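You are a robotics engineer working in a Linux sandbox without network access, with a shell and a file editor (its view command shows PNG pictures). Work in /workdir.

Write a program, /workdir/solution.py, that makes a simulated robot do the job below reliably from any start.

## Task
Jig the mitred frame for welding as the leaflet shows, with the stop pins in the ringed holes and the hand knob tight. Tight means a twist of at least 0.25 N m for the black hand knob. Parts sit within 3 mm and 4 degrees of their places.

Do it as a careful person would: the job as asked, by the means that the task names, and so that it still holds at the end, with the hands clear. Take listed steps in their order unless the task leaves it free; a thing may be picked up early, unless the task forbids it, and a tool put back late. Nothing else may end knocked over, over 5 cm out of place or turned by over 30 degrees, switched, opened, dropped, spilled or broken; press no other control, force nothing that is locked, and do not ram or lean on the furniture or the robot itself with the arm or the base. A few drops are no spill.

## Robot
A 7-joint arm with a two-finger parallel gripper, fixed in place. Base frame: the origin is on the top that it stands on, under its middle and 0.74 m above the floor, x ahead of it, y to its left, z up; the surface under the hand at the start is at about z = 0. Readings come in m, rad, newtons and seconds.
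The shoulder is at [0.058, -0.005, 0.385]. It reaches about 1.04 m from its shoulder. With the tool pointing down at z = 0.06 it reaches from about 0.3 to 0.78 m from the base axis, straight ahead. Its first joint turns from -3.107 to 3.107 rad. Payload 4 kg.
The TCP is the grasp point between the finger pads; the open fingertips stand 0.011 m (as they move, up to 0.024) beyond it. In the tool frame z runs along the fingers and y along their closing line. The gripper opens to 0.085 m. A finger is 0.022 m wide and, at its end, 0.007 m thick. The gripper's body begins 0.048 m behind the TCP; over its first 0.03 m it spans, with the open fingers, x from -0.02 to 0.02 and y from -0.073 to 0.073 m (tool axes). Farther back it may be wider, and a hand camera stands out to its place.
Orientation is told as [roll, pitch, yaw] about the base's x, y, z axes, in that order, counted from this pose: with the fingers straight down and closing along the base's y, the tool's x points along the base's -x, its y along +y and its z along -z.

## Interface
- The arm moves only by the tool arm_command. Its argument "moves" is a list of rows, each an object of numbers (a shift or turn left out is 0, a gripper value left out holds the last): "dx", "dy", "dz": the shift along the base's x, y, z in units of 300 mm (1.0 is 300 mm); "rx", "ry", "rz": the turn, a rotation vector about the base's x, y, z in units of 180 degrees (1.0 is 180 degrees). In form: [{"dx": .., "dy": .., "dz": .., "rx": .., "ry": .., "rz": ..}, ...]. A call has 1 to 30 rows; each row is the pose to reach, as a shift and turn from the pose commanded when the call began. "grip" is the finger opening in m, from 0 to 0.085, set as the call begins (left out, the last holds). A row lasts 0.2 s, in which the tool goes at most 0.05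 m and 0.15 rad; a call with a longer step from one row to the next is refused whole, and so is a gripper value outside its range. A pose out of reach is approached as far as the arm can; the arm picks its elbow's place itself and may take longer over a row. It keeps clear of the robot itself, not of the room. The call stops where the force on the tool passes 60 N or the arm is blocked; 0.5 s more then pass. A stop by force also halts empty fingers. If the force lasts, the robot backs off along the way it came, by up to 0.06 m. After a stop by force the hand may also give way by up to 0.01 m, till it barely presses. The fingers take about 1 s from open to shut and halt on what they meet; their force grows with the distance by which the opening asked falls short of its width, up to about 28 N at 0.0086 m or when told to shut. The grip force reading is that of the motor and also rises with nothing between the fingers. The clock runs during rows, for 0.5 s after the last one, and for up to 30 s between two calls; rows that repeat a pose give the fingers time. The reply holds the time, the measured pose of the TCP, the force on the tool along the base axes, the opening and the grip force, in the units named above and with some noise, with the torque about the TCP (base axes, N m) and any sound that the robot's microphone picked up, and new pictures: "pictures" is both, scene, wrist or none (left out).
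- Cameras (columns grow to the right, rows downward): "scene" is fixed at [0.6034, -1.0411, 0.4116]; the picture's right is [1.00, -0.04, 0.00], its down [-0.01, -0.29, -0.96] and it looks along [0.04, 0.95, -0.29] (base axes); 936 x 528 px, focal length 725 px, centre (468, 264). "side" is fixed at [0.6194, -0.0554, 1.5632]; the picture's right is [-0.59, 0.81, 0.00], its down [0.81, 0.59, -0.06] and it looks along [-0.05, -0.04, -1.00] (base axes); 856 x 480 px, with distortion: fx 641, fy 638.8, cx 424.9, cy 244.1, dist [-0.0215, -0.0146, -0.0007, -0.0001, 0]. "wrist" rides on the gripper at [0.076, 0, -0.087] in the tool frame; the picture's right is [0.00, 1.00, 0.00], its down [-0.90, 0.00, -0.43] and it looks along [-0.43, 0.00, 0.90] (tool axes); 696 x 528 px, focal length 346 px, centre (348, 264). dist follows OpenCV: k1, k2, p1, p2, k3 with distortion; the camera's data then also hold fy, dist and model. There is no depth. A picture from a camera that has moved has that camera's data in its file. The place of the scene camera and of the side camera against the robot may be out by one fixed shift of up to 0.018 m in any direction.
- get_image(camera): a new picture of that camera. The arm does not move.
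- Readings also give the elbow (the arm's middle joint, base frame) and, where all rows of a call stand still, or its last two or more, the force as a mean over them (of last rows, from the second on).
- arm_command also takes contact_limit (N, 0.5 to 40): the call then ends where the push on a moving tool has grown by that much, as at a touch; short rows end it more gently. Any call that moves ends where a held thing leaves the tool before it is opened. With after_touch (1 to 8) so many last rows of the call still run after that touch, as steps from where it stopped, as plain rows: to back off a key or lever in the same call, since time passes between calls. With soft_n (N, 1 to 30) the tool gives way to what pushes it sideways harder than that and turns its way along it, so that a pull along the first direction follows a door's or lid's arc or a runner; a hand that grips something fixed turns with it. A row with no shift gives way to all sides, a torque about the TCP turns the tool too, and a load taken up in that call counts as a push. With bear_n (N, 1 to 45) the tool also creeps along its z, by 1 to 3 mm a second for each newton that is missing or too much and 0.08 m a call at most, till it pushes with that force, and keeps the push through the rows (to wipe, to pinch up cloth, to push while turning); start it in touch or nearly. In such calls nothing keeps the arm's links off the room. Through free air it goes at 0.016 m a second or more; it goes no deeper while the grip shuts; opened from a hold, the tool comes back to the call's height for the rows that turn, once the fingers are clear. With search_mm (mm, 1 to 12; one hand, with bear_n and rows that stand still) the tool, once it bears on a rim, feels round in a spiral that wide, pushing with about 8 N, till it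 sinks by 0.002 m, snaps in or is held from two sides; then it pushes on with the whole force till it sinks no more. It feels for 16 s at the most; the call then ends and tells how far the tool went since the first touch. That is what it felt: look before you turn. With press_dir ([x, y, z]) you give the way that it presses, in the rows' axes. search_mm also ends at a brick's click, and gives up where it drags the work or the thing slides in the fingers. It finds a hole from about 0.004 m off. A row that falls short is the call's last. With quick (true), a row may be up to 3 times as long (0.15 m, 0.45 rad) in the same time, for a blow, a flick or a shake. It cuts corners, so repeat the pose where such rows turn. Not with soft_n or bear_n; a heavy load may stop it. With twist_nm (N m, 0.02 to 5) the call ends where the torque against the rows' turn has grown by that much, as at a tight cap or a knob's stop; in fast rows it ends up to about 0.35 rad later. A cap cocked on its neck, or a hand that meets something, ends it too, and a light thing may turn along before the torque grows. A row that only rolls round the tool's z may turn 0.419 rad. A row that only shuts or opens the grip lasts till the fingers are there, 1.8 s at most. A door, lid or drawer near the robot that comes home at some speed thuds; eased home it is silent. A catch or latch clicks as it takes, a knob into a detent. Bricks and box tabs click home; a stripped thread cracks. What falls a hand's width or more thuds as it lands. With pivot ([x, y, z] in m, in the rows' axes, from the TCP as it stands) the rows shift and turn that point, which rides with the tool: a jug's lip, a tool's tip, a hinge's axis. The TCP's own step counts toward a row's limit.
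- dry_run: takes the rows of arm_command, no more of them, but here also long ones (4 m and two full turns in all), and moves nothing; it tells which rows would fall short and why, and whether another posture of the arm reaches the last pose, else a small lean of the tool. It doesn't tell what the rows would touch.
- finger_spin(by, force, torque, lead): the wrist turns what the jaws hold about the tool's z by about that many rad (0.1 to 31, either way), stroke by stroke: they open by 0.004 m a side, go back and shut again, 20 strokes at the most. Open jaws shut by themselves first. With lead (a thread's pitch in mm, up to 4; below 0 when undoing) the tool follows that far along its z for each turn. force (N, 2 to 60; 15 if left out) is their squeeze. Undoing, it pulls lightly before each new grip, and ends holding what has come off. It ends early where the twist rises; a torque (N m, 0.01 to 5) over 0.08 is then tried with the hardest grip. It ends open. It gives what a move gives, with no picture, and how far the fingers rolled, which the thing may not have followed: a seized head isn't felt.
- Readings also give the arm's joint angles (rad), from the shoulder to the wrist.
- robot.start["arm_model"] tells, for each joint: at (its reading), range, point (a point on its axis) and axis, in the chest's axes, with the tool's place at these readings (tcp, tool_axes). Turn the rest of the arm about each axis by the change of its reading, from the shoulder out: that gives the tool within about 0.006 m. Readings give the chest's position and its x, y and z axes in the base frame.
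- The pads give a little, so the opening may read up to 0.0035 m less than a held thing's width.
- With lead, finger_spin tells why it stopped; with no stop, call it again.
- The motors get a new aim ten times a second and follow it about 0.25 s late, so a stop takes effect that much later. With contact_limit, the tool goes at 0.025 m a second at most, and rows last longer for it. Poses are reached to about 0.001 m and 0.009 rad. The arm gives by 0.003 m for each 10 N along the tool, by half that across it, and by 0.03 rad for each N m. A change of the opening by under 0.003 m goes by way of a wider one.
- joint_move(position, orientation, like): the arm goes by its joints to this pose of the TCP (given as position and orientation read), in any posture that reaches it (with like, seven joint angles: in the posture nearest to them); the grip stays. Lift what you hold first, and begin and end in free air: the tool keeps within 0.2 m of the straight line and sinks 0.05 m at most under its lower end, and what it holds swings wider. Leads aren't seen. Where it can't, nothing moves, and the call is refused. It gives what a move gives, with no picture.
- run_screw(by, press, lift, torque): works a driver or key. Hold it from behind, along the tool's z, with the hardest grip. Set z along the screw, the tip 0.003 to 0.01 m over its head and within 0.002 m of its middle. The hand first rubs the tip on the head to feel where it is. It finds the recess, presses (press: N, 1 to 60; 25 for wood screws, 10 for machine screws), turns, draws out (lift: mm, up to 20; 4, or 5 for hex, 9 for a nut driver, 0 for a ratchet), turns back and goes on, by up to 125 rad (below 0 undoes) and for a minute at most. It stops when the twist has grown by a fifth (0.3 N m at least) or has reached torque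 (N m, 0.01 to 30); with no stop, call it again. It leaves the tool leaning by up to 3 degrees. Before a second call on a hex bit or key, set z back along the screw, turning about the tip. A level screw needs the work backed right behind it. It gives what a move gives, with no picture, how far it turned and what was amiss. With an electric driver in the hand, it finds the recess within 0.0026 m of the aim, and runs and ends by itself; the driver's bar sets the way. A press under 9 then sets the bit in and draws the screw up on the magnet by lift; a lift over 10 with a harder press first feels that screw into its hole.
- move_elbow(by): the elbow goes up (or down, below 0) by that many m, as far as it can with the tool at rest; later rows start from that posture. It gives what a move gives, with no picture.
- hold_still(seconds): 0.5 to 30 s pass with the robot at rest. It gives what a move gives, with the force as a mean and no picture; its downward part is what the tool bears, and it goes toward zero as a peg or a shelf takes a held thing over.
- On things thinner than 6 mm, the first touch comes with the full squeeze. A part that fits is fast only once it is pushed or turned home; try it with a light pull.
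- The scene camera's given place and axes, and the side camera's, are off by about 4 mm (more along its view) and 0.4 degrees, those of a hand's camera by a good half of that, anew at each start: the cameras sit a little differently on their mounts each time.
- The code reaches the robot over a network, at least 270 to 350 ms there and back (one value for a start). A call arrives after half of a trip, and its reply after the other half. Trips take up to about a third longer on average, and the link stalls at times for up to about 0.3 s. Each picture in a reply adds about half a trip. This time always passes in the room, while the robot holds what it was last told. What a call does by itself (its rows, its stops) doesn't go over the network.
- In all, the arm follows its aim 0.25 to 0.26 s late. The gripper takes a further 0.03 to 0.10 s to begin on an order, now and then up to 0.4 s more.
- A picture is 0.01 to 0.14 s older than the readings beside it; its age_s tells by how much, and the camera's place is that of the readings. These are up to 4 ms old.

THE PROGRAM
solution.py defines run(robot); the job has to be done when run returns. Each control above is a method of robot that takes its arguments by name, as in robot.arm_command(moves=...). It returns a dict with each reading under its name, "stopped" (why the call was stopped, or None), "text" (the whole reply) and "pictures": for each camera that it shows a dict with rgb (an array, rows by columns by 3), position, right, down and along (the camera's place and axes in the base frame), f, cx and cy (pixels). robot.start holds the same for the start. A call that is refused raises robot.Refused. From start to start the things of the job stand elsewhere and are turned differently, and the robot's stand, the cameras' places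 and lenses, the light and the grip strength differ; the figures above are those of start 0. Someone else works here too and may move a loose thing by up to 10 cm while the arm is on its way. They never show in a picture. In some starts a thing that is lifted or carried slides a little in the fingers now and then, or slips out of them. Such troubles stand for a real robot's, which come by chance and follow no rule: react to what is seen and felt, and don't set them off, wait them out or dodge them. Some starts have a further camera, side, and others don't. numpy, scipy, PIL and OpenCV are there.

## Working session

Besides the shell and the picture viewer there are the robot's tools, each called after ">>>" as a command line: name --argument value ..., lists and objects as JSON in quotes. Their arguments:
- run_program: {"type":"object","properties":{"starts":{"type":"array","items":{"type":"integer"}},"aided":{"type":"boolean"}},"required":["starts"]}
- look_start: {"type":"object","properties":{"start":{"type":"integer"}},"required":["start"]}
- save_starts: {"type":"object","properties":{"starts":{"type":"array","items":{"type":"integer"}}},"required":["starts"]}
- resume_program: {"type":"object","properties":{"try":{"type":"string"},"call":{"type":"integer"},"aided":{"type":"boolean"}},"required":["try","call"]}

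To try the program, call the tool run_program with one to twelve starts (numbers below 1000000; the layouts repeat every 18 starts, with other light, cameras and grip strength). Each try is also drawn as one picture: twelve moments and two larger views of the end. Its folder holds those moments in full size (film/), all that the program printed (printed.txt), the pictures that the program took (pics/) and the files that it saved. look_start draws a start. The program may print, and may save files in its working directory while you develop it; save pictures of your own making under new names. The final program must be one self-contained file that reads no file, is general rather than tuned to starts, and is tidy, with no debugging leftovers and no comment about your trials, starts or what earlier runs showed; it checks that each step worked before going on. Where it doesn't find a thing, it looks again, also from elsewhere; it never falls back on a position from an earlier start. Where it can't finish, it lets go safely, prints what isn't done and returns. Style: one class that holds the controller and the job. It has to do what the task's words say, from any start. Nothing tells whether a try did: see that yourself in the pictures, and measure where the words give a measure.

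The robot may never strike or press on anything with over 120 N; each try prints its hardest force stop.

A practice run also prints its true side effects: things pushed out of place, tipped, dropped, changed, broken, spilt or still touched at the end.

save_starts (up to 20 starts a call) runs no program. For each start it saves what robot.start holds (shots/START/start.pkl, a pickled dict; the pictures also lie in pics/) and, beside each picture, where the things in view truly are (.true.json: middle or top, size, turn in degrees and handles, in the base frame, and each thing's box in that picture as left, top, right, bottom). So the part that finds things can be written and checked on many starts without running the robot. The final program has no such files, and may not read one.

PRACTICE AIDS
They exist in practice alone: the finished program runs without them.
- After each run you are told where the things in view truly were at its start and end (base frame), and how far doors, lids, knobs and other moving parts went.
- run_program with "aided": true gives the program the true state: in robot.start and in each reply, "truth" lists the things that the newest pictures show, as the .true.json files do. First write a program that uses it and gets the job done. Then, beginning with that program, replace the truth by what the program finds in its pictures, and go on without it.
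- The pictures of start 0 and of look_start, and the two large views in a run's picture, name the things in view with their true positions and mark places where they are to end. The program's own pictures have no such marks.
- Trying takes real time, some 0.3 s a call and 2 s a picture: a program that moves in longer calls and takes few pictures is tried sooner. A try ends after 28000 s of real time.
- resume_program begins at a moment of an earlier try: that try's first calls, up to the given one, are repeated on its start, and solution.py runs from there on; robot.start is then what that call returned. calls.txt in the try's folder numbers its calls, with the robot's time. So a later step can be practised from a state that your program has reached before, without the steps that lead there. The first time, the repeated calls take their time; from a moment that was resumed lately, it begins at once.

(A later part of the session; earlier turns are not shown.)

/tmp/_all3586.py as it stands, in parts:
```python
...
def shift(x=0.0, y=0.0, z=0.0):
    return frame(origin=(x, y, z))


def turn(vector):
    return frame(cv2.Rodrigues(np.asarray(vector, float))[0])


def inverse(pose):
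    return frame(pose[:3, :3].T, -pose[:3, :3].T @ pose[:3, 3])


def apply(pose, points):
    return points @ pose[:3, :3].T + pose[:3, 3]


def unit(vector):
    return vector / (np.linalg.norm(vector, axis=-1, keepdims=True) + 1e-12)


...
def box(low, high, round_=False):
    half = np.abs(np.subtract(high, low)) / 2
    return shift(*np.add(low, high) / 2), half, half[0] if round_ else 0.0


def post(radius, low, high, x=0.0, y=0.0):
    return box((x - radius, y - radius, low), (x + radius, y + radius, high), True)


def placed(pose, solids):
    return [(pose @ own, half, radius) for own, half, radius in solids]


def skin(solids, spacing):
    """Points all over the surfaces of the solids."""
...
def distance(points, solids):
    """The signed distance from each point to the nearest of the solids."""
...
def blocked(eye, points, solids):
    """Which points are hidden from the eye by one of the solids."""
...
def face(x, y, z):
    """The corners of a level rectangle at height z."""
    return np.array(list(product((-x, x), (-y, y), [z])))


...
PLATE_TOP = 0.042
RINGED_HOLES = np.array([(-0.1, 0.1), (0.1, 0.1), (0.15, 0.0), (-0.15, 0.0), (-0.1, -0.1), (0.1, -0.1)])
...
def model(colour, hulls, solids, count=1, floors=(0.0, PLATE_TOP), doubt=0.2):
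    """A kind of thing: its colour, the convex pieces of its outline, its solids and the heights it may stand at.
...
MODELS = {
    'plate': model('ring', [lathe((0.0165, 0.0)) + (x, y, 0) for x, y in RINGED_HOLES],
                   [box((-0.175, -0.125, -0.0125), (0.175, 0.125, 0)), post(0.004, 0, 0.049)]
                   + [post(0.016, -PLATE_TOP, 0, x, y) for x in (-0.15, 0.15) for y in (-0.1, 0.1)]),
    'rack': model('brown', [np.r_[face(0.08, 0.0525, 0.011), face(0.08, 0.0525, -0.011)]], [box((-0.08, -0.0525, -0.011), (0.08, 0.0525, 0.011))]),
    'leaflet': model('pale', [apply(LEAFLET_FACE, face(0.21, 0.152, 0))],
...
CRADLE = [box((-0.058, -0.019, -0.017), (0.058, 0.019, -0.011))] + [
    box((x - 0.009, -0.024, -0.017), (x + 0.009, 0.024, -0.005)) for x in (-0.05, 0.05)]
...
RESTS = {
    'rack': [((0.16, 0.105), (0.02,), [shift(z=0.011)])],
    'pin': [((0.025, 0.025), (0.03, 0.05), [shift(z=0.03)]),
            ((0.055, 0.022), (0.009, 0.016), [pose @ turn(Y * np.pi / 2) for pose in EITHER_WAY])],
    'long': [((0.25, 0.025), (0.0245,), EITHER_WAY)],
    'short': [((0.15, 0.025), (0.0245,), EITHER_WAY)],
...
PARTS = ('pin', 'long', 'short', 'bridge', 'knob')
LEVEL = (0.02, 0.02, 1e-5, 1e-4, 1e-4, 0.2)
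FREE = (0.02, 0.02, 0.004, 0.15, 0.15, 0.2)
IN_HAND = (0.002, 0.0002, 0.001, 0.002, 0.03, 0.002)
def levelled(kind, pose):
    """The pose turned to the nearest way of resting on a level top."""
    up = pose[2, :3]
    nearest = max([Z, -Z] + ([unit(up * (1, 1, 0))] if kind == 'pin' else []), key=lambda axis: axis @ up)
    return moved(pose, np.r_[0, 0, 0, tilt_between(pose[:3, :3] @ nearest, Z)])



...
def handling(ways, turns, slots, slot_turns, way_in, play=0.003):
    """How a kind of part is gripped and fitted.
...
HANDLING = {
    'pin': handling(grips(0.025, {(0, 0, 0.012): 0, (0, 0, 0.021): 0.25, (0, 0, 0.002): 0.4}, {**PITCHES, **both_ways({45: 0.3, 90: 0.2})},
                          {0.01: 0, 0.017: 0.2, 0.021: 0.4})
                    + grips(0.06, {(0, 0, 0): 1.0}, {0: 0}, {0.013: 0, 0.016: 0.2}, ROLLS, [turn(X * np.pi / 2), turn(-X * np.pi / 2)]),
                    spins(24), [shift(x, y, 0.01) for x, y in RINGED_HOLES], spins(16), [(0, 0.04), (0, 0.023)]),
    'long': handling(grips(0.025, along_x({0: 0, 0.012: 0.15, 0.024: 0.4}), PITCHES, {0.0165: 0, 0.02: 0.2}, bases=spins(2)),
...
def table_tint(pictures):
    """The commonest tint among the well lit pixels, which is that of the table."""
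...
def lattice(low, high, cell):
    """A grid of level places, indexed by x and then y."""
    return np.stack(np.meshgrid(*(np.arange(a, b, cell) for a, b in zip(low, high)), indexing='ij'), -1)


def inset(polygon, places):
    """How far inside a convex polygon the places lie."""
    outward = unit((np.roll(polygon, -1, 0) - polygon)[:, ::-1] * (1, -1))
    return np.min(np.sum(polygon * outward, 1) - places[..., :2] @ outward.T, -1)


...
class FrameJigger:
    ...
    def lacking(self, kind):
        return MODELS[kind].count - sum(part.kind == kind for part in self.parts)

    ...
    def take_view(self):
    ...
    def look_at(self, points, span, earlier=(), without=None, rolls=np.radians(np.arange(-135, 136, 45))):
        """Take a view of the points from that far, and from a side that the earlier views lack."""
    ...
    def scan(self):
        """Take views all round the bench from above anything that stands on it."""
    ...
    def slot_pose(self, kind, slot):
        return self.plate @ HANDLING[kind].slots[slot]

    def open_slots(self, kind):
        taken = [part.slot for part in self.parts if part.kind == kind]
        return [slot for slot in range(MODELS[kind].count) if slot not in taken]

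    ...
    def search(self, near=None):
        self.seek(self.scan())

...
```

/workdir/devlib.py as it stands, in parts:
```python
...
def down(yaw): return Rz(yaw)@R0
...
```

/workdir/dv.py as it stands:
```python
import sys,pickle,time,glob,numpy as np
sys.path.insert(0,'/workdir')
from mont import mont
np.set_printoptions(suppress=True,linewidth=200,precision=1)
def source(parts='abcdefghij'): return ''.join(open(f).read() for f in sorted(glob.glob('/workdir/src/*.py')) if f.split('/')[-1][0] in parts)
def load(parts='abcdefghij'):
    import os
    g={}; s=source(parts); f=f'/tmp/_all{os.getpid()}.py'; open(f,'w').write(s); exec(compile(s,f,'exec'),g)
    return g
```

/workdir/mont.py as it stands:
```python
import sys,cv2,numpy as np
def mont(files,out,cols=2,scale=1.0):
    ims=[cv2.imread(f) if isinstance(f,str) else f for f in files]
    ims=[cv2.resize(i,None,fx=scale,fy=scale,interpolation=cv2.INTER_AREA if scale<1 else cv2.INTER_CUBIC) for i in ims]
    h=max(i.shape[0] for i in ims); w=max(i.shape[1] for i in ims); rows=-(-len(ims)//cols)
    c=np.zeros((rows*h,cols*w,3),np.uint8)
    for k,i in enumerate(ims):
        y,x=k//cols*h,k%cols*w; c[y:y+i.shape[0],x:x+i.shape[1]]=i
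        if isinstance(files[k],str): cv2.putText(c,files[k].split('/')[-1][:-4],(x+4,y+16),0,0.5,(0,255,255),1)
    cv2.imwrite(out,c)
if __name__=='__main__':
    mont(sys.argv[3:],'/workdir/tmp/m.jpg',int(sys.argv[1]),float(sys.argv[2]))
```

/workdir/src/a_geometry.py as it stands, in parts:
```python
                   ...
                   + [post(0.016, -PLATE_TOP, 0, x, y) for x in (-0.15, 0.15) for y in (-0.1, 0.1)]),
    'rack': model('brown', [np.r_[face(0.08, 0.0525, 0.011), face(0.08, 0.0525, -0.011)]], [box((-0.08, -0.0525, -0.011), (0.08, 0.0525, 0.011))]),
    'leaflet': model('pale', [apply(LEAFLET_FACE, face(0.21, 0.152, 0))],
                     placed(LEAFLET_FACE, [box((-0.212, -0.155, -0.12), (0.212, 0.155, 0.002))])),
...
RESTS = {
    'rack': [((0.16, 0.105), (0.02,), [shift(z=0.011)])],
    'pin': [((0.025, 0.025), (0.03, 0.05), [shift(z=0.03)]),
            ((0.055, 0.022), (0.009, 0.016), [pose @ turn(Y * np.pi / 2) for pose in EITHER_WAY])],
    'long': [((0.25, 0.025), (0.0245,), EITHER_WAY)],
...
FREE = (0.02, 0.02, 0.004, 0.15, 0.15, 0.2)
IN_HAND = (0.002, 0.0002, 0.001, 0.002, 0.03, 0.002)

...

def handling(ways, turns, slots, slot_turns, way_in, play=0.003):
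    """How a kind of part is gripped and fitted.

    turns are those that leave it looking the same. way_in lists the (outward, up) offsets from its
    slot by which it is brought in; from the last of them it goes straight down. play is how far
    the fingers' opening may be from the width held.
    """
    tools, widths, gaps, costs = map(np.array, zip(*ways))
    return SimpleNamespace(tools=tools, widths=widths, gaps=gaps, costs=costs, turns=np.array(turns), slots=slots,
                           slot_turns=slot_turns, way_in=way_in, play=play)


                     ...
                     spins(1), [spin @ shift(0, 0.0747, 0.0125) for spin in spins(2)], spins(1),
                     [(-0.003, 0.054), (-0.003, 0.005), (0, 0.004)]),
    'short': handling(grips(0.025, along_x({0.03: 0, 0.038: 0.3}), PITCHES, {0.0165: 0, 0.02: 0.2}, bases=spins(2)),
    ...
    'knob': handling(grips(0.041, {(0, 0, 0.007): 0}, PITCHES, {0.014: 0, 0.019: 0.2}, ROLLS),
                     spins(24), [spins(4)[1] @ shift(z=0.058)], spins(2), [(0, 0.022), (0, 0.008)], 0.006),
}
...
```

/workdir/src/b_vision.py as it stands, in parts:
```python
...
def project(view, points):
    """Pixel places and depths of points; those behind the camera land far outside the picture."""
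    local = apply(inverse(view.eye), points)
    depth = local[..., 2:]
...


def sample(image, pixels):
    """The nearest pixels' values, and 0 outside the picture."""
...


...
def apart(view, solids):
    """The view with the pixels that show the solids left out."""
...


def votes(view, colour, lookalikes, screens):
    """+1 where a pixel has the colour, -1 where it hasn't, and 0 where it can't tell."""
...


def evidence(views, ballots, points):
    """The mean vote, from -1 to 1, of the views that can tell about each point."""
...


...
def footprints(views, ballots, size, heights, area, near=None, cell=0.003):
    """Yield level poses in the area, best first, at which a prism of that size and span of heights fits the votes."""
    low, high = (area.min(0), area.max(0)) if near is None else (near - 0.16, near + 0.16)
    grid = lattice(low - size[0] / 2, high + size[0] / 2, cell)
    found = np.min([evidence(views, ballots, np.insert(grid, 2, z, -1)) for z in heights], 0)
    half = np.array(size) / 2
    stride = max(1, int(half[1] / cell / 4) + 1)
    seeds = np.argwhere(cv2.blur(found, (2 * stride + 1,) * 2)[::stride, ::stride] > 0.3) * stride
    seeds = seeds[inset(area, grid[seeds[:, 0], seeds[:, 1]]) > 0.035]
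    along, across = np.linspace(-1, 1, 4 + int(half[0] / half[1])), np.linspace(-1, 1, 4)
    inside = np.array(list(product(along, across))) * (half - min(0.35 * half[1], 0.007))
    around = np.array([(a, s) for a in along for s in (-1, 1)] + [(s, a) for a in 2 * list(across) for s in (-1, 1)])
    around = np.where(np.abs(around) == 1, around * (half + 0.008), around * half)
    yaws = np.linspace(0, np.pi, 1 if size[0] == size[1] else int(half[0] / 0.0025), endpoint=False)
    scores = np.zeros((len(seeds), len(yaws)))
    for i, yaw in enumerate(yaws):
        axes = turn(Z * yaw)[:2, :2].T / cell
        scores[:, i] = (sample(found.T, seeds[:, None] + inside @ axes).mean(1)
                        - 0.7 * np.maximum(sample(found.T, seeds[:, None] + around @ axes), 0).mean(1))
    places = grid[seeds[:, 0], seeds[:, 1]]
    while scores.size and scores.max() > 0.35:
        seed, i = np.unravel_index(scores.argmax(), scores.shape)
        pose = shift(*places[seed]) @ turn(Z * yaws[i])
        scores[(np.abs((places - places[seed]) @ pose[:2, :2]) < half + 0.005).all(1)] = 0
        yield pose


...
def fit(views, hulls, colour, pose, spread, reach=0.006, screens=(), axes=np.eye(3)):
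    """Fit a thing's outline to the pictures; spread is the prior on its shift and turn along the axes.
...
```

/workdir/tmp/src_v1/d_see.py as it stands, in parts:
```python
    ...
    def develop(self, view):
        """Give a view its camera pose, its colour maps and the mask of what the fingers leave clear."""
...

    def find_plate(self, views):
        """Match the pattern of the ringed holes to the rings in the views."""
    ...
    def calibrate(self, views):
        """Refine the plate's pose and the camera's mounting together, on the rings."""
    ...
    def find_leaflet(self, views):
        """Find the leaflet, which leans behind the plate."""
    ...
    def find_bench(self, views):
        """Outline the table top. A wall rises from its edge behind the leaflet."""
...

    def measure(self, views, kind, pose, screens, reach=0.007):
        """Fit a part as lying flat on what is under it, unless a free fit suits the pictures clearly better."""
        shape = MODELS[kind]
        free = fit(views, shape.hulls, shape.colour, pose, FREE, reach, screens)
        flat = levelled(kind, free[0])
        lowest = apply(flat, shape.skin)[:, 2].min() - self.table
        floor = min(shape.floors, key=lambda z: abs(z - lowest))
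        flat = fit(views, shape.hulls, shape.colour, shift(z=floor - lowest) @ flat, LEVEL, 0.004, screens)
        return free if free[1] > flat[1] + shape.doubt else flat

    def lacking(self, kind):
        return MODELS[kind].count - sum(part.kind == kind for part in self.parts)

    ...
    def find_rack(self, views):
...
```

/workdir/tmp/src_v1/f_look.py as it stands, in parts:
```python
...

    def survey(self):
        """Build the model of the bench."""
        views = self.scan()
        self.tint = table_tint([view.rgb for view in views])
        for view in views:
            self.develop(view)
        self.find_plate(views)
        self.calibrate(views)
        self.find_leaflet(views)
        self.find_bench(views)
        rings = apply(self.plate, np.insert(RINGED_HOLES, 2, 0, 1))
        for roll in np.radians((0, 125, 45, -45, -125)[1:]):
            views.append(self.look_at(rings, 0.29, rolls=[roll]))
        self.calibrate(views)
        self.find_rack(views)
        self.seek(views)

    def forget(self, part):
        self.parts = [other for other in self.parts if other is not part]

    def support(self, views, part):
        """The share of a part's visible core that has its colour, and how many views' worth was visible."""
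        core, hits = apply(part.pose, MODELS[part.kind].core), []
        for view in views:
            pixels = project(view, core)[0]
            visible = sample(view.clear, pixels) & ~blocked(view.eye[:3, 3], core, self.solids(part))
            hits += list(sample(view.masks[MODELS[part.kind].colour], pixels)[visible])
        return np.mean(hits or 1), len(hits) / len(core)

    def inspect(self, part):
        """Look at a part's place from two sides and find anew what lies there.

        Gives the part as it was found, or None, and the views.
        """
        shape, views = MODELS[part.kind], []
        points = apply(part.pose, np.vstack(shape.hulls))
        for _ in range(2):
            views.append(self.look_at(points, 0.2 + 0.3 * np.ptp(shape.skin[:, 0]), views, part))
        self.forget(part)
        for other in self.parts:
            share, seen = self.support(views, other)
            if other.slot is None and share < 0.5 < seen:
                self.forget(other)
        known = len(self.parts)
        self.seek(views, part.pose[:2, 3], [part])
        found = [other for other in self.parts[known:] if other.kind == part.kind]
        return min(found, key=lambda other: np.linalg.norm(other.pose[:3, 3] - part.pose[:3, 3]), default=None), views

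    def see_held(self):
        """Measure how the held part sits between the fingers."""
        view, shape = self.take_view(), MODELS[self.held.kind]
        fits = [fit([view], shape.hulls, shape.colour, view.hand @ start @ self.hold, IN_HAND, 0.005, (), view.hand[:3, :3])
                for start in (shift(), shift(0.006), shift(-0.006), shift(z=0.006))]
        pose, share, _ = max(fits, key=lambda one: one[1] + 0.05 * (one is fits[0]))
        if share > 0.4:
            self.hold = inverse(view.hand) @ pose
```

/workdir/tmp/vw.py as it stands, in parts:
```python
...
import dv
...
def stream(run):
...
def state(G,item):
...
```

View /workdir/tmp/m.jpg

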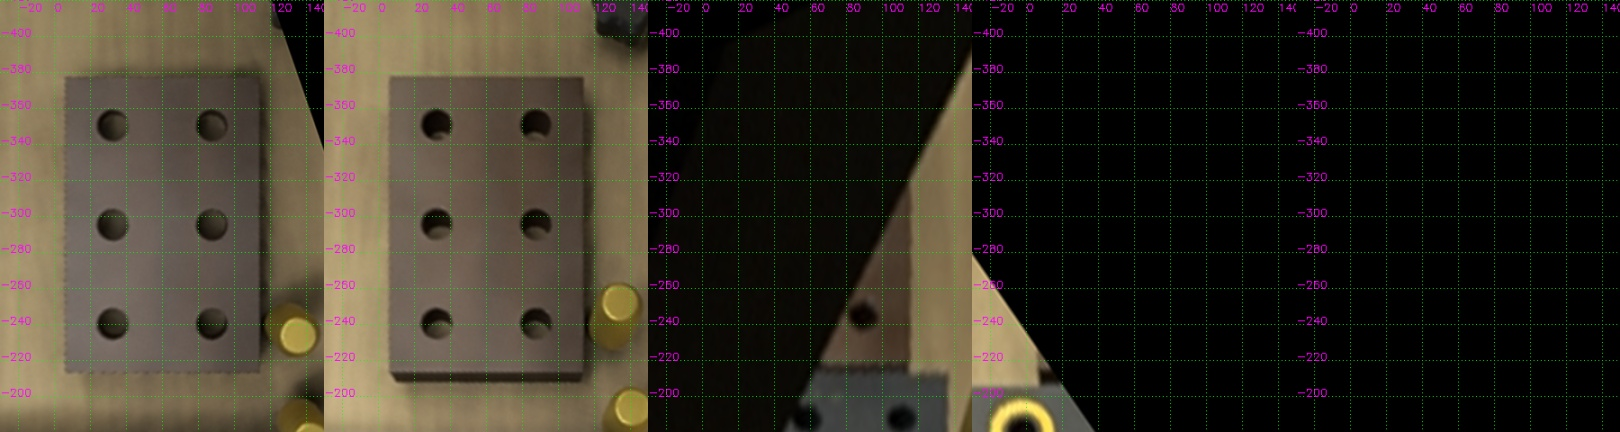

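```bash
cd /workdir; cat > tmp/ed.py <<'E'
A,B,C,D,E_,F,G=[f'/workdir/src/{x}.py' for x in 'a_geometry b_vision c_class d_see e_move f_look g_job'.split()]
H='/workdir/hooks.py'
def sub(f,a,b):
    s=open(f).read(); assert s.count(a)==1,(f,s.count(a),a); open(f,'w').write(s.replace(a,b))
def method(f,name,new):
    """Replace a whole method or function."""
    import re
    s=open(f).read(); m=re.search(r'^( *)def '+name+r'\(',s,re.M); assert m,(f,name)
    ind=m.group(1); rest=s[m.end():]; e=re.search(r'\n\n+(?= {0,%d}\S)'%len(ind),rest)
    end=m.end()+(e.start()+1 if e else len(rest))
    if not new.strip(): end=m.end()+(e.end() if e else len(rest))
    open(f,'w').write(s[:m.start()]+(new.strip('\n')+'\n' if new.strip() else '')+s[end:])
E
cat > tmp/e1.py <<'E'
from ed import *
sub(A,"""    'rack': model('brown', [np.r_[face(0.08, 0.0525, 0.011), face(0.08, 0.0525, -0.011)]], [box((-0.08, -0.0525, -0.011), (0.08, 0.0525, 0.011))]),
""","""    'rack': model('brown', [face(0.0825, 0.055, 0.011)], [box((-0.0825, -0.055, -0.011), (0.0825, 0.055, 0.011))]),
""")
sub(A,"""    'rack': [((0.16, 0.105), (0.02,), [shift(z=0.011)])],
    'pin': [((0.025, 0.025), (0.03, 0.05), [shift(z=0.03)]),
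""","""    'rack': [((0.165, 0.11), (0.022,), [shift(z=0.011)])],
    'pin': [((0.025, 0.025), (0.03, 0.05), [shift(z=0.03)]),
            ((0.025, 0.025), (0.008, 0.03), [shift(z=0.01), shift(z=0.03) @ turn(X * np.pi)]),
""")
sub(A,"IN_HAND = (0.002, 0.0002, 0.001, 0.002, 0.03, 0.002)","IN_HAND = (0.003, 0.0002, 0.002, 0.002, 0.08, 0.002)")
method(D,'ballots','''
    def lookalikes(self, colour, without=None):
        """What is known to have this colour, bar one part."""
        rings = placed(self.plate, [post(0.017, -0.001, 0, *hole) for hole in RINGED_HOLES])
        return (rings if colour == 'brass' else []) + [
            solid for part in self.located(without) if colour in (MODELS[part.kind].colour, 'black')
            for solid in placed(part.pose, MODELS[part.kind].solids)]

    def sifted(self, views, kind, without=None):
        """The views less the places where a part's outline would merge with a thing of its own colour."""
        return [apart(view, self.lookalikes(MODELS[kind].colour, without)) for view in views]

    def ballots(self, views, colour):
        """The views' votes for a further thing of this colour; the look of what is already known doesn't count."""
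        screens = [solid for solid in self.solids() if solid is not self.fixtures['wall'][0]]
        greys = [solid for name, solids in self.fixtures.items() for solid in solids
                 if name == 'leaflet' or name != 'wall' and colour not in ('brass', 'red')]
        return [votes(view, colour, self.lookalikes(colour) + greys, screens) for view in views]
''')
method(D,'solids','''
    def located(self, without=None):
        """The parts that lie at a known place, bar one."""
        return [part for part in self.parts if part is not without and part is not self.held and not part.lost]

    def solids(self, without=None):
        """All that is known to stand on the bench, bar one part."""
        return sum(self.fixtures.values(), []) + [
            solid for part in self.located(without) for solid in placed(part.pose, MODELS[part.kind].solids)]
''')
method(D,'measure','''
    def measure(self, views, kind, pose, screens, reach=0.007):
        """Fit a part as lying flat on what is under it, unless a tilted pose suits the pictures clearly better."""
        shape = MODELS[kind]
        free = fit(views, shape.hulls, shape.colour, pose, FREE, reach, screens)
        flat = levelled(kind, free[0])
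        tilted = np.ptp(apply(free[0], shape.core) - apply(flat, shape.core), axis=0).max() > 0.004
        lowest = apply(flat, shape.skin)[:, 2].min() - self.table
        floor = min(shape.floors, key=lambda z: abs(z - lowest))
        flat = fit(views, shape.hulls, shape.colour, shift(z=floor - lowest) @ flat, LEVEL, 0.004, screens)
        return free if free[1] > flat[1] + (shape.doubt if tilted else 0.3) else flat
''')
method(D,'seek','''
    def candidates(self, views, ballots, kind, near):
        """Rough poses at which the votes suggest a part, on the table or on the plate."""
        top = apply(self.plate, 1.12 * face(0.175, 0.125, 0)[[0, 2, 3, 1]])[:, :2]
        for (size, heights, rests), (area, floor) in product(RESTS[kind], ((self.bench, 0), (top, PLATE_TOP))):
            places = footprints(views, ballots, size, np.add(heights, self.table + floor), area, near)
            for place, rest in product(islice(places, self.lacking(kind) + 3), rests):
                yield shift(z=self.table + floor) @ place @ rest

    def seek(self, views, near=None, guesses=()):
        """Add to the model the parts that it lacks and that the views show, anywhere or near a place."""
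        for kind in filter(self.lacking, PARTS):
            shape, screens, finds = MODELS[kind], self.solids(), []
            ballots, sifted = self.ballots(views, shape.colour), self.sifted(views, kind)
            starts = [guess.pose for guess in guesses if guess.kind == kind] + list(self.candidates(views, ballots, kind, near))
            slots = [self.slot_pose(kind, slot) for slot in self.open_slots(kind)]
            starts += [pose for pose in slots if self.support(views, kind, pose)[0] > 0.8]
            beyond = shape.core.mean(0) + np.outer((-1, 1), X * np.ptp(shape.core[:, 0]) * 0.85)
            for start in starts:
                pose, share, _ = self.measure(sifted, kind, start, screens)
                overrun = np.maximum(evidence(views, ballots, apply(pose, beyond)), 0).mean() * (kind != 'pin')
                finds.append((share * self.support(views, kind, pose)[0] - 0.6 * overrun, pose))
            for merit, pose in sorted(finds, key=lambda find: -find[0]):
                share, seen = self.support(self.sifted(views, kind), kind, pose)
                if (self.lacking(kind) and merit > 0.35 and share > 0.75 and seen > 0.3
                        and np.mean(distance(apply(pose, shape.core), self.solids()) < 0.001) < 0.35):
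                    self.parts.append(SimpleNamespace(kind=kind, pose=pose, slot=self.slot_of(kind, pose), lost=False, put_off=False, share=merit))
        for part in self.parts:
            if part.kind == 'bridge' and 0.013 < part.pose[2, 3] - self.table < 0.021:
                self.fixtures.setdefault('cradle', placed(part.pose, CRADLE))

    def support(self, views, kind, pose, without=None):
        """The share of the visible core of a part at this pose that has its colour, and how many views' worth is visible."""
        core, hits = apply(pose, MODELS[kind].core), []
        for view in views:
            pixels = project(view, core)[0]
            visible = sample(view.clear, pixels) & ~blocked(view.eye[:3, 3], core, self.solids(without))
            hits += list(sample(view.masks[MODELS[kind].colour], pixels)[visible])
        return np.mean(hits or 0), len(hits) / len(core)
''')
sub(B,"""    low, high = (area.min(0), area.max(0)) if near is None else (near - 0.16, near + 0.16)
""","""    low, high = area.min(0), area.max(0)
    if near is not None:
        low, high = np.clip(near - 0.17, low, high), np.clip(near + 0.17, low, high)
""")
E
cd tmp; python3 e1.py; grep -n "def footprints" -A12 ../src/b_vision.py
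```

```text
104:def footprints(views, ballots, size, heights, area, near=None, cell=0.003):
105-    """Yield level poses in the area, best first, at which a prism of that size and span of heights fits the votes."""
106-    low, high = area.min(0), area.max(0)
107-    if near is not None:
108-        low, high = np.clip(near - 0.17, low, high), np.clip(near + 0.17, low, high)
109-    grid = lattice(low - size[0] / 2, high + size[0] / 2, cell)
110-    found = np.min([evidence(views, ballots, np.insert(grid, 2, z, -1)) for z in heights], 0)
111-    half = np.array(size) / 2
112-    stride = max(1, int(half[1] / cell / 4) + 1)
113-    seeds = np.argwhere(cv2.blur(found, (2 * stride + 1,) * 2)[::stride, ::stride] > 0.3) * stride
114-    seeds = seeds[inset(area, grid[seeds[:, 0], seeds[:, 1]]) > 0.035]
115-    along, across = np.linspace(-1, 1, 4 + int(half[0] / half[1])), np.linspace(-1, 1, 4)
116-    inside = np.array(list(product(along, across))) * (half - min(0.35 * half[1], 0.007))
```

```bash
cd /workdir; cat > tmp/e2.py <<'E'
from ed import *
method(D,'lookalikes','''
    def lookalikes(self, colour, without=None, rings=True):
        """What is known to have this colour, bar one part."""
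        solids = [solid for part in self.located(without) if colour in (MODELS[part.kind].colour, 'black')
                  for solid in placed(part.pose, MODELS[part.kind].solids)]
        if rings and colour == 'brass':
            solids += placed(self.plate, [post(0.017, -0.001, 0, *hole) for hole in RINGED_HOLES])
        return solids
''')
method(D,'sifted','''
    def sifted(self, views, kind, without=None, rings=True):
        """The views less the places where a part would merge with a thing of its own colour."""
        return [apart(view, self.lookalikes(MODELS[kind].colour, without, rings)) for view in views]
''')
sub(D,"""            for merit, pose in sorted(finds, key=lambda find: -find[0]):
                share, seen = self.support(self.sifted(views, kind), kind, pose)
                if (self.lacking(kind) and merit > 0.35 and share > 0.75 and seen > 0.3
                        and np.mean(distance(apply(pose, shape.core), self.solids()) < 0.001) < 0.35):
                    self.parts.append(SimpleNamespace(kind=kind, pose=pose, slot=self.slot_of(kind, pose), lost=False, put_off=False, share=merit))
""","""            for merit, pose in sorted(finds, key=lambda find: -find[0]):
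                if self.lacking(kind) and merit > 0.35 and np.mean(distance(apply(pose, shape.core), self.solids()) < 0) < 0.3:
                    share, seen = self.support(self.sifted(views, kind, rings=False), kind, pose)
                    if share > 0.75 and seen > 0.4:
                        self.parts.append(SimpleNamespace(kind=kind, pose=pose, slot=self.slot_of(kind, pose), lost=False, put_off=False, share=merit))
""")
open(D,'a').write('''
    def find_clutter(self, views):
        """Box whatever else lies on the table, so that it is left alone."""
        grid = np.insert(lattice(self.bench.min(0), self.bench.max(0), 0.004), 2, self.table + 0.008, -1)
        ballots = [votes(view, 'table', [], []) for view in views]
        other = ((evidence(views, ballots, grid) < -0.9) & (inset(self.bench, grid) > 0.03)
                 & (distance(grid, self.solids()) > 0.05))
        count, labels = cv2.connectedComponents(cv2.morphologyEx(np.uint8(other), cv2.MORPH_OPEN, np.ones((3, 3))))
        self.fixtures['clutter'] = []
        for blob in (grid[labels == label] for label in range(1, count)):
            centre, size, angle = cv2.minAreaRect(np.float32(blob[:, :2]))
            if len(blob) > 40 and max(size) < 0.2:
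                pose = shift(*centre, self.table + 0.011) @ turn(Z * np.radians(angle))
                self.fixtures['clutter'].append((pose, np.r_[np.divide(size, 2) + 0.004, 0.011], 0.0))
''')
method(F,'support','')
method(F,'survey','''
    def survey(self):
        """Build the model of the bench."""
        views = self.scan()
        self.tint = table_tint([view.rgb for view in views])
        for view in views:
            self.develop(view)
        self.find_plate(views)
        self.calibrate(views)
        self.find_leaflet(views)
        self.find_bench(views)
        rings = apply(self.plate, np.insert(RINGED_HOLES, 2, 0, 1))
        for roll in np.radians((120, 40, -40, -120)):
            views.append(self.look_at(rings, 0.29, rolls=[roll, 0.75 * roll]))
        self.calibrate(views)
        self.find_rack(views)
        self.seek(views)
        if not any(map(self.lacking, PARTS)):
            self.find_clutter(views)
''')
method(F,'forget','''
    def forget(self, part):
        self.parts = [other for other in self.parts if other is not part]

    def forget_missing(self, views):
        """Drop from the model the loose parts whose places the views show to be empty."""
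        for part in self.parts:
            share, seen = self.support(views, part.kind, part.pose, part)
            if part.slot is None and share < 0.6 and seen > 0.5:
                self.forget(part)
''')
method(F,'inspect','''
    def inspect(self, part):
        """Look at a part's place from two sides and find anew what lies there.

        Gives the part as it was found, or None, and the views.
        """
        shape, views = MODELS[part.kind], []
        points = apply(part.pose, np.vstack(shape.hulls))
        if part.lost:
            points = np.r_[points[:, :2].mean(0), self.table + 0.03] + face(0.08, 0.08, 0)
        for _ in range(2):
            views.append(self.look_at(points, 0.3 if part.lost else 0.2 + 0.3 * np.ptp(shape.skin[:, 0]), views, part))
        self.forget(part)
        self.forget_missing(views)
        known = len(self.parts)
        self.seek(views, part.pose[:2, 3], [part])
        found = [other for other in self.parts[known:] if other.kind == part.kind]
        return min(found, key=lambda other: np.linalg.norm(other.pose[:3, 3] - part.pose[:3, 3]), default=None), views

    def search(self):
        """Look all over the bench for the parts that are missing."""
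        views = self.scan()
        self.forget_missing(views)
        self.seek(views)
''')
method(G,'search','')
method(F,'see_held','''
    def see_held(self):
        """Measure how the held part sits between the fingers, where it may have slid or swung."""
        kind, shape = self.held.kind, MODELS[self.held.kind]
        view, = self.sifted([self.take_view()], kind)
        pads, best = shift(z=0.012), (None, 0.4)
        for x, swing in product((0, 0.007, -0.007), np.radians((0, 12, -12, 28, -28))):
            start = view.hand @ pads @ shift(x) @ turn(Y * swing) @ inverse(pads) @ self.hold
            pose, share, _ = fit([view], shape.hulls, shape.colour, start, IN_HAND, 0.005, (), view.hand[:3, :3])
            if share * self.support([view], kind, pose)[0] > best[1]:
                best = inverse(view.hand) @ pose, share * self.support([view], kind, pose)[0] + 0.06
        self.hold = self.hold if best[0] is None else best[0]
''')
E
cd tmp; python3 e2.py; cat >> ../src/d_see.py <<'E'
E
cat > /workdir/tmp/e3.py <<'E'
from ed import *
method(G,'misfit','''
    def slot_of(self, kind, pose):
        """The open slot in which a part at this pose sits, or None. The knob counts only once it was felt to be tight."""
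        for slot in self.open_slots(kind) if kind != 'knob' else ():
            error = inverse(self.slot_pose(kind, slot)) @ pose
            aligned = error[2, 2] if kind == 'pin' else abs(error[1, 1]) if kind == 'bridge' else error[1, 1]
            if np.all(np.abs(error[:3, 3]) < HANDLING[kind].leeway) and aligned > 0.9985:
                return slot
        return None
''')
E
python3 e3.py; cd ..; python3 - <<'E'
import sys; sys.path.insert(0,'/workdir/tmp')
from ed import *
sub(A,"def handling(ways, turns, slots, slot_turns, way_in, play=0.003):","def handling(ways, turns, slots, slot_turns, way_in, leeway=(0.003, 0.003, 0.003), play=0.003):")
sub(A,"slot_turns=slot_turns, way_in=way_in, play=play)","slot_turns=slot_turns, way_in=way_in, leeway=leeway, play=play)")
sub(A,"[(0, 0.022), (0, 0.008)], 0.006)","[(0, 0.022), (0, 0.008)], play=0.006)")
sub(A,"[(-0.003, 0.054), (-0.003, 0.005), (0, 0.004)])","[(-0.003, 0.054), (-0.003, 0.005), (0, 0.004)], (0.0012, 0.002, 0.003))")
sub(A,"""    straight down. play is how far
""" if 0 else "from the last of them it goes straight down. play is how far\n    the fingers' opening may be from the width held.","from the last of them it goes straight down. leeway is how far it\n    may sit from its slot, and play how far the fingers' opening may be from the width held.")
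E
cat > tmp/h1.py <<'E'
from vw import *
G=dv.load(); globals().update(G)
import time
for r in ('011_start21','011_start22','011_start28'):
    for it in stream(r):
        J=state(G,it)
        if J.held:
            v=view(G,r,it,J); J.take_view=lambda:v
            T=[t for t in it[5] if 'pin' in t['name']]
            p0=J.pose@J.hold; t=min(T,key=lambda t:np.linalg.norm(t['centre']-p0[:3,3]))
            if t['tilt']>45: continue
            t0=time.time(); J.see_held(); p=J.pose@J.hold
            tl=lambda p:np.degrees(np.arccos(p[2,2]))
            print(r[-2:],it[0],f"true tilt {t['tilt']:2d} | before {tl(p0):4.1f} {np.linalg.norm(p0[:3,3]-t['centre'])*1000:4.1f} | after {tl(p):4.1f} {np.linalg.norm(p[:3,3]-t['centre'])*1000:4.1f}  {time.time()-t0:.1f}s")
E
python3 tmp/h1.py
```

```text
21 18 true tilt  0 | before  0.1  0.6 | after  2.2  0.4  0.1s
21 35 true tilt  4 | before  2.4  1.0 | after  2.4  1.3  0.1s
21 58 true tilt  1 | before  0.5  1.1 | after  nan  1.2  0.1s
21 63 true tilt 25 | before  nan  9.0 | after  8.2 15.0  0.1s
21 64 true tilt  2 | before  nan 14.9 | after 10.0  3.5  0.1s
21 65 true tilt  1 | before  nan 15.6 | after 11.0  4.2  0.1s
21 66 true tilt  1 | before  nan 14.8 | after  9.4  3.1  0.1s
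21 70 true tilt  3 | before  2.1  1.2 | after  2.1  1.3  0.1s
21 98 true tilt  1 | before  0.7  5.2 | after  2.4  4.7  0.1s
21 99 true tilt  0 | before  0.9 31.7 | after  0.9 31.7  0.1s
21 100 true tilt  0 | before  0.9 32.3 | after  0.9 32.3  0.1s
21 101 true tilt  0 | before  1.0 31.5 | after 29.1 29.9  0.1s
21 105 true tilt 14 | before  2.2  2.0 | after  6.8  1.3  0.1s
21 106 true tilt 18 | before  1.5 14.3 | after  6.7 14.9  0.1s
21 107 true tilt 14 | before  0.9 16.7 | after  3.5 15.7  0.1s
21 108 true tilt 12 | before  nan 16.9 | after 11.8  2.5  0.1s
21 114 true tilt  4 | before  2.5  1.7 | after  2.4  1.0  0.1s
22 18 true tilt  0 | before  0.2  0.8 | after  1.9  0.3  0.1s
22 35 true tilt  5 | before  2.2  1.5 | after  2.2  1.4  0.1s
22 41 true tilt 23 | before  1.2  1.1 | after 15.7  0.7  0.1s
22 42 true tilt 14 | before  0.9 14.0 | after  6.2 13.6  0.1s
22 43 true tilt  2 | before  2.6 16.8 | after 18.2 10.8  0.1s
22 44 true tilt  2 | before  1.3 16.8 | after  4.0  5.4  0.2s
22 48 true tilt  3 | before  3.0  0.8 | after  3.5  0.8  0.2s
22 54 true tilt  5 | before  1.5  0.9 | after  5.0  0.4  0.2s
22 72 true tilt 15 | before  1.4  0.1 | after 12.4  1.5  0.1s
22 73 true tilt  4 | before  1.1 15.8 | after  1.6 14.5  0.1s
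22 74 true tilt 37 | before  1.7  6.3 | after 31.1  4.2  0.1s
22 79 true tilt  1 | before  0.4  0.6 | after  2.7  2.5  0.2s
22 96 true tilt 26 | before  0.9  2.5 | after 16.8  1.3  0.2s
22 97 true tilt 26 | before  nan 17.2 | after  2.0 17.9  0.2s
22 103 true tilt 26 | before  1.1  6.8 | after 12.7  4.0  0.2s
22 104 true tilt 41 | before  4.8 10.8 | after 36.2  4.5  0.2s
22 105 true tilt 44 | before  1.8 11.0 | after 37.1  5.5  0.2s
22 110 true tilt  9 | before  2.0  2.2 | after  6.1  2.0  0.2s
22 111 true tilt 12 | before  6.5  7.4 | after  8.3  1.5  0.2s
22 112 true tilt 15 | before  1.6 16.1 | after 28.0 15.2  0.2s
22 113 true tilt 14 | before  1.6 16.1 | after  7.2  4.7  0.2s
28 18 true tilt  1 | before  0.2  1.0 | after  1.2  1.3  0.2s
28 35 true tilt  2 | before  1.7  0.6 | after  2.8  0.5  0.2s
28 39 true tilt  0 | before  0.2  0.5 | after  2.6  1.7  0.2s
28 44 true tilt  9 | before  1.1  4.2 | after 10.0  1.6  0.2s
28 61 true tilt  8 | before  1.5  1.3 | after  6.1  1.0  0.2s
28 62 true tilt 10 | before  1.4  1.4 | after  7.1  0.6  0.2s
28 63 true tilt 39 | before  2.5  1.2 | after 33.8  0.2  0.2s
28 64 true tilt 28 | before  1.2  9.5 | after 24.5  2.0  0.1s
28 70 true tilt 14 | before  1.8  3.4 | after 10.5  0.6  0.1s
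28 71 true tilt 28 | before  1.2  6.1 | after 18.7  3.9  0.1s
28 72 true tilt 26 | before  1.5  7.6 | after 23.2  1.7  0.1s
28 73 true tilt 24 | before  1.4  8.2 | after 20.4  1.0  0.1s
28 91 true tilt  2 | before  1.8  0.7 | after  3.3  0.8  0.1s
28 92 true tilt 11 | before  1.3  2.6 | after 11.2  2.5  0.1s
28 96 true tilt  0 | before  0.2  0.9 | after  3.3  1.4  0.2s
28 101 true tilt 24 | before  1.6  6.6 | after  1.5  7.9  0.1s
28 102 true tilt 25 | before  1.6 15.4 | after 29.8 14.3  0.1s
28 103 true tilt 25 | before  1.7 15.0 | after 29.1 14.1  0.1s
28 104 true tilt 24 | before  1.5 15.5 | after 19.1 14.8  0.2s
28 108 true tilt  2 | before  1.9  0.4 | after  2.4  0.7  0.1s
28 109 true tilt  2 | before  1.2  1.1 | after  1.4  0.9  0.1s
28 110 true tilt  3 | before  1.9  1.3 | after  3.2  1.1  0.1s
28 111 true tilt  1 | before  1.7  1.6 | after  2.2  2.7  0.1s
28 115 true tilt  2 | before  3.1  0.5 | after  3.6  0.9  0.1s
28 116 true tilt  2 | before  2.7  1.5 | after  4.3  0.8  0.1s
28 117 true tilt  2 | before  3.2  2.2 | after  3.7  1.6  0.1s
28 118 true tilt  3 | before  3.0  1.8 | after  3.2  1.0  0.1s/workdir/tmp/h1.py:13: RuntimeWarning: invalid value encountered in arccos
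  tl=lambda p:np.degrees(np.arccos(p[2,2]))
```

```bash
cd /workdir; cat >> tmp/vw.py <<'E'
def draw(G,v,items,k=1,crop=None):
    im=cv2.resize(v.rgb[...,::-1].copy(),None,fx=k,fy=k,interpolation=cv2.INTER_CUBIC)
    im=(255*(im/255.)**0.7).astype(np.uint8)
    for hulls,pose,c in items:
        for u in G['project'](v,G['outline'](v,hulls,pose,3./k)[0])[0]:
            u=np.rint((u+0.5)*k-0.5).astype(int)
            if 0<=u[0]<im.shape[1] and 0<=u[1]<im.shape[0]: im[u[1],u[0]]=c
    if crop is not None:
        c,w,h=crop; x,y=(np.clip(G['project'](v,c)[0],(w,h),(696-w,528-h))*k).astype(int); im=im[max(y-h*k,0):y+h*k,max(x-w*k,0):x+w*k]
    return im
E
cat > tmp/h2.py <<'E'
from vw import *
from mont import mont
G=dv.load(); globals().update(G)
ims=[]
for r,n in (('011_start21',18),('011_start22',18),('011_start28',96),('011_start28',39),('011_start21',108)):
    it=stream(r)[n-1]; J=state(G,it); v=view(G,r,it,J); J.take_view=lambda:v
    p0=v.hand@J.hold; J.see_held(); p=v.hand@J.hold
    ims.append(draw(G,v,[(MODELS['pin'].hulls,p0,(0,255,0)),(MODELS['pin'].hulls,p,(255,0,255))],4,(p[:3,3]+(0,0,0.005),48,85)))
mont(ims,'tmp/m.jpg',5,1)
E
python3 tmp/h2.py
```

```text
(no output)
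```

View /workdir/tmp/m.jpg

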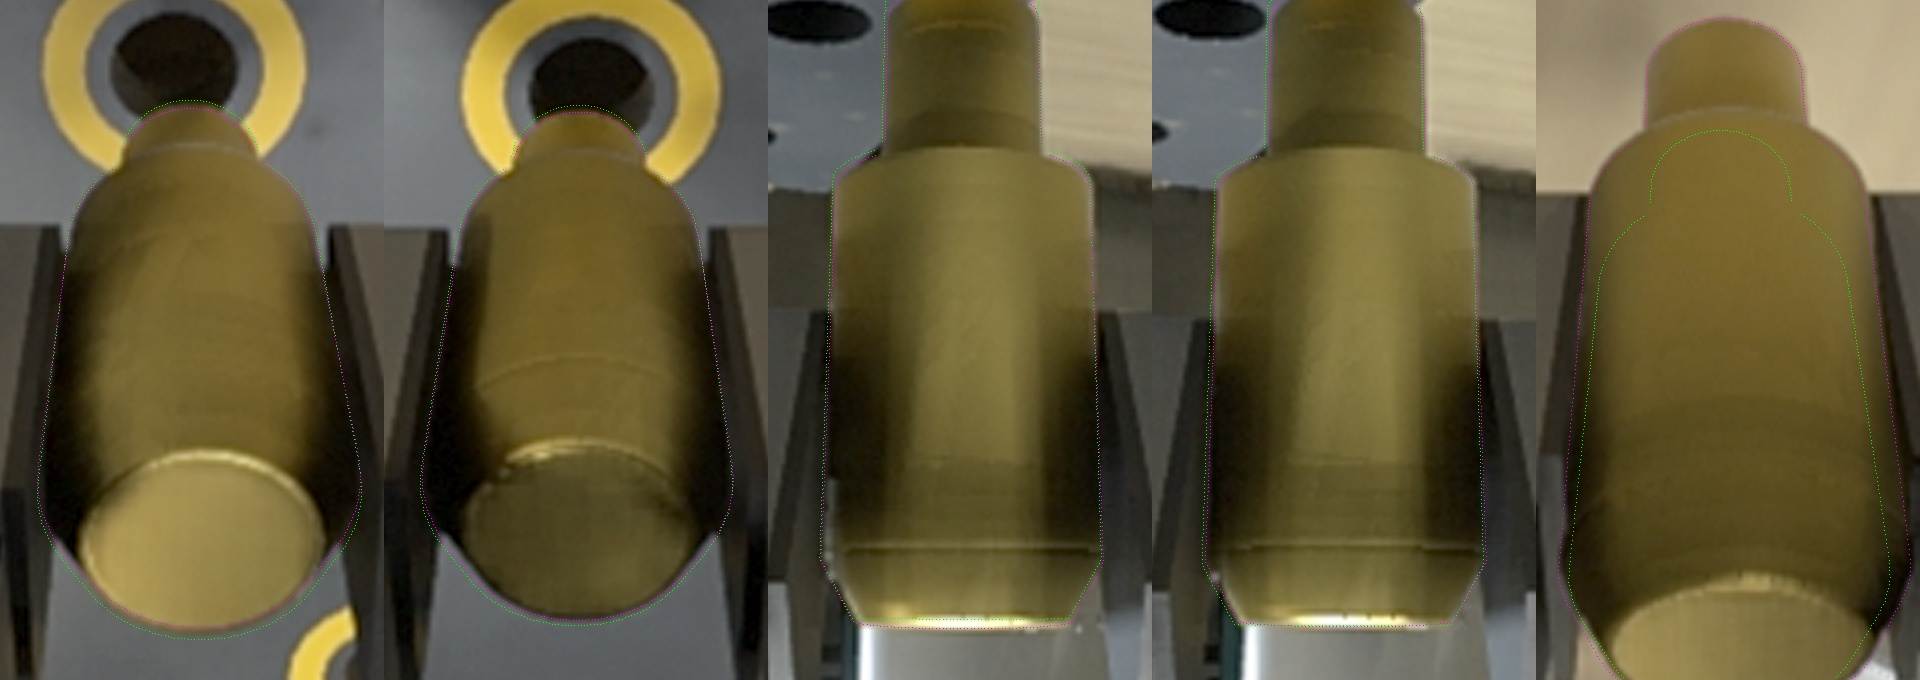

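```bash
cd /workdir; cat > tmp/h3.py <<'E'
from vw import *
from mont import mont
G=dv.load(); globals().update(G)
# side-on close views of lying pins, rectified
ims=[]
for r in ('011_start21','011_start22','011_start28'):
    S=stream(r)
    for it in S[14:]:
        J=state(G,it)
        if J.held or it[2]['opening']<0.04: continue
        for p in J.parts:
            if p.kind=='pin' and abs(p.pose[2,2])<0.1 and not p.lost and np.linalg.norm((J.pose-p.pose)[:3,3])<0.09 and len(ims)<6:
                v=view(G,r,it,J); q=J.measure([v],'pin',p.pose,[])[0]
                ray=unit(q[:3,3]-v.eye[:3,3]); ang=np.degrees(np.arccos(abs(ray@q[:3,2])))
                if ang<60: continue
                ims.append(draw(G,v,[(MODELS['pin'].hulls,q,(255,0,255))],5,(q[:3,3],62,75))); print(r,it[0],ang)
mont(ims,'tmp/m.jpg',3,1)
E
python3 tmp/h3.py
```

```text
011_start22 78 85.39053969721512
011_start22 78 66.02785356341829
011_start22 102 78.10487422559774
011_start22 102 66.37500575174835
011_start22 109 66.67557521222882
011_start28 38 66.00983297703044
```

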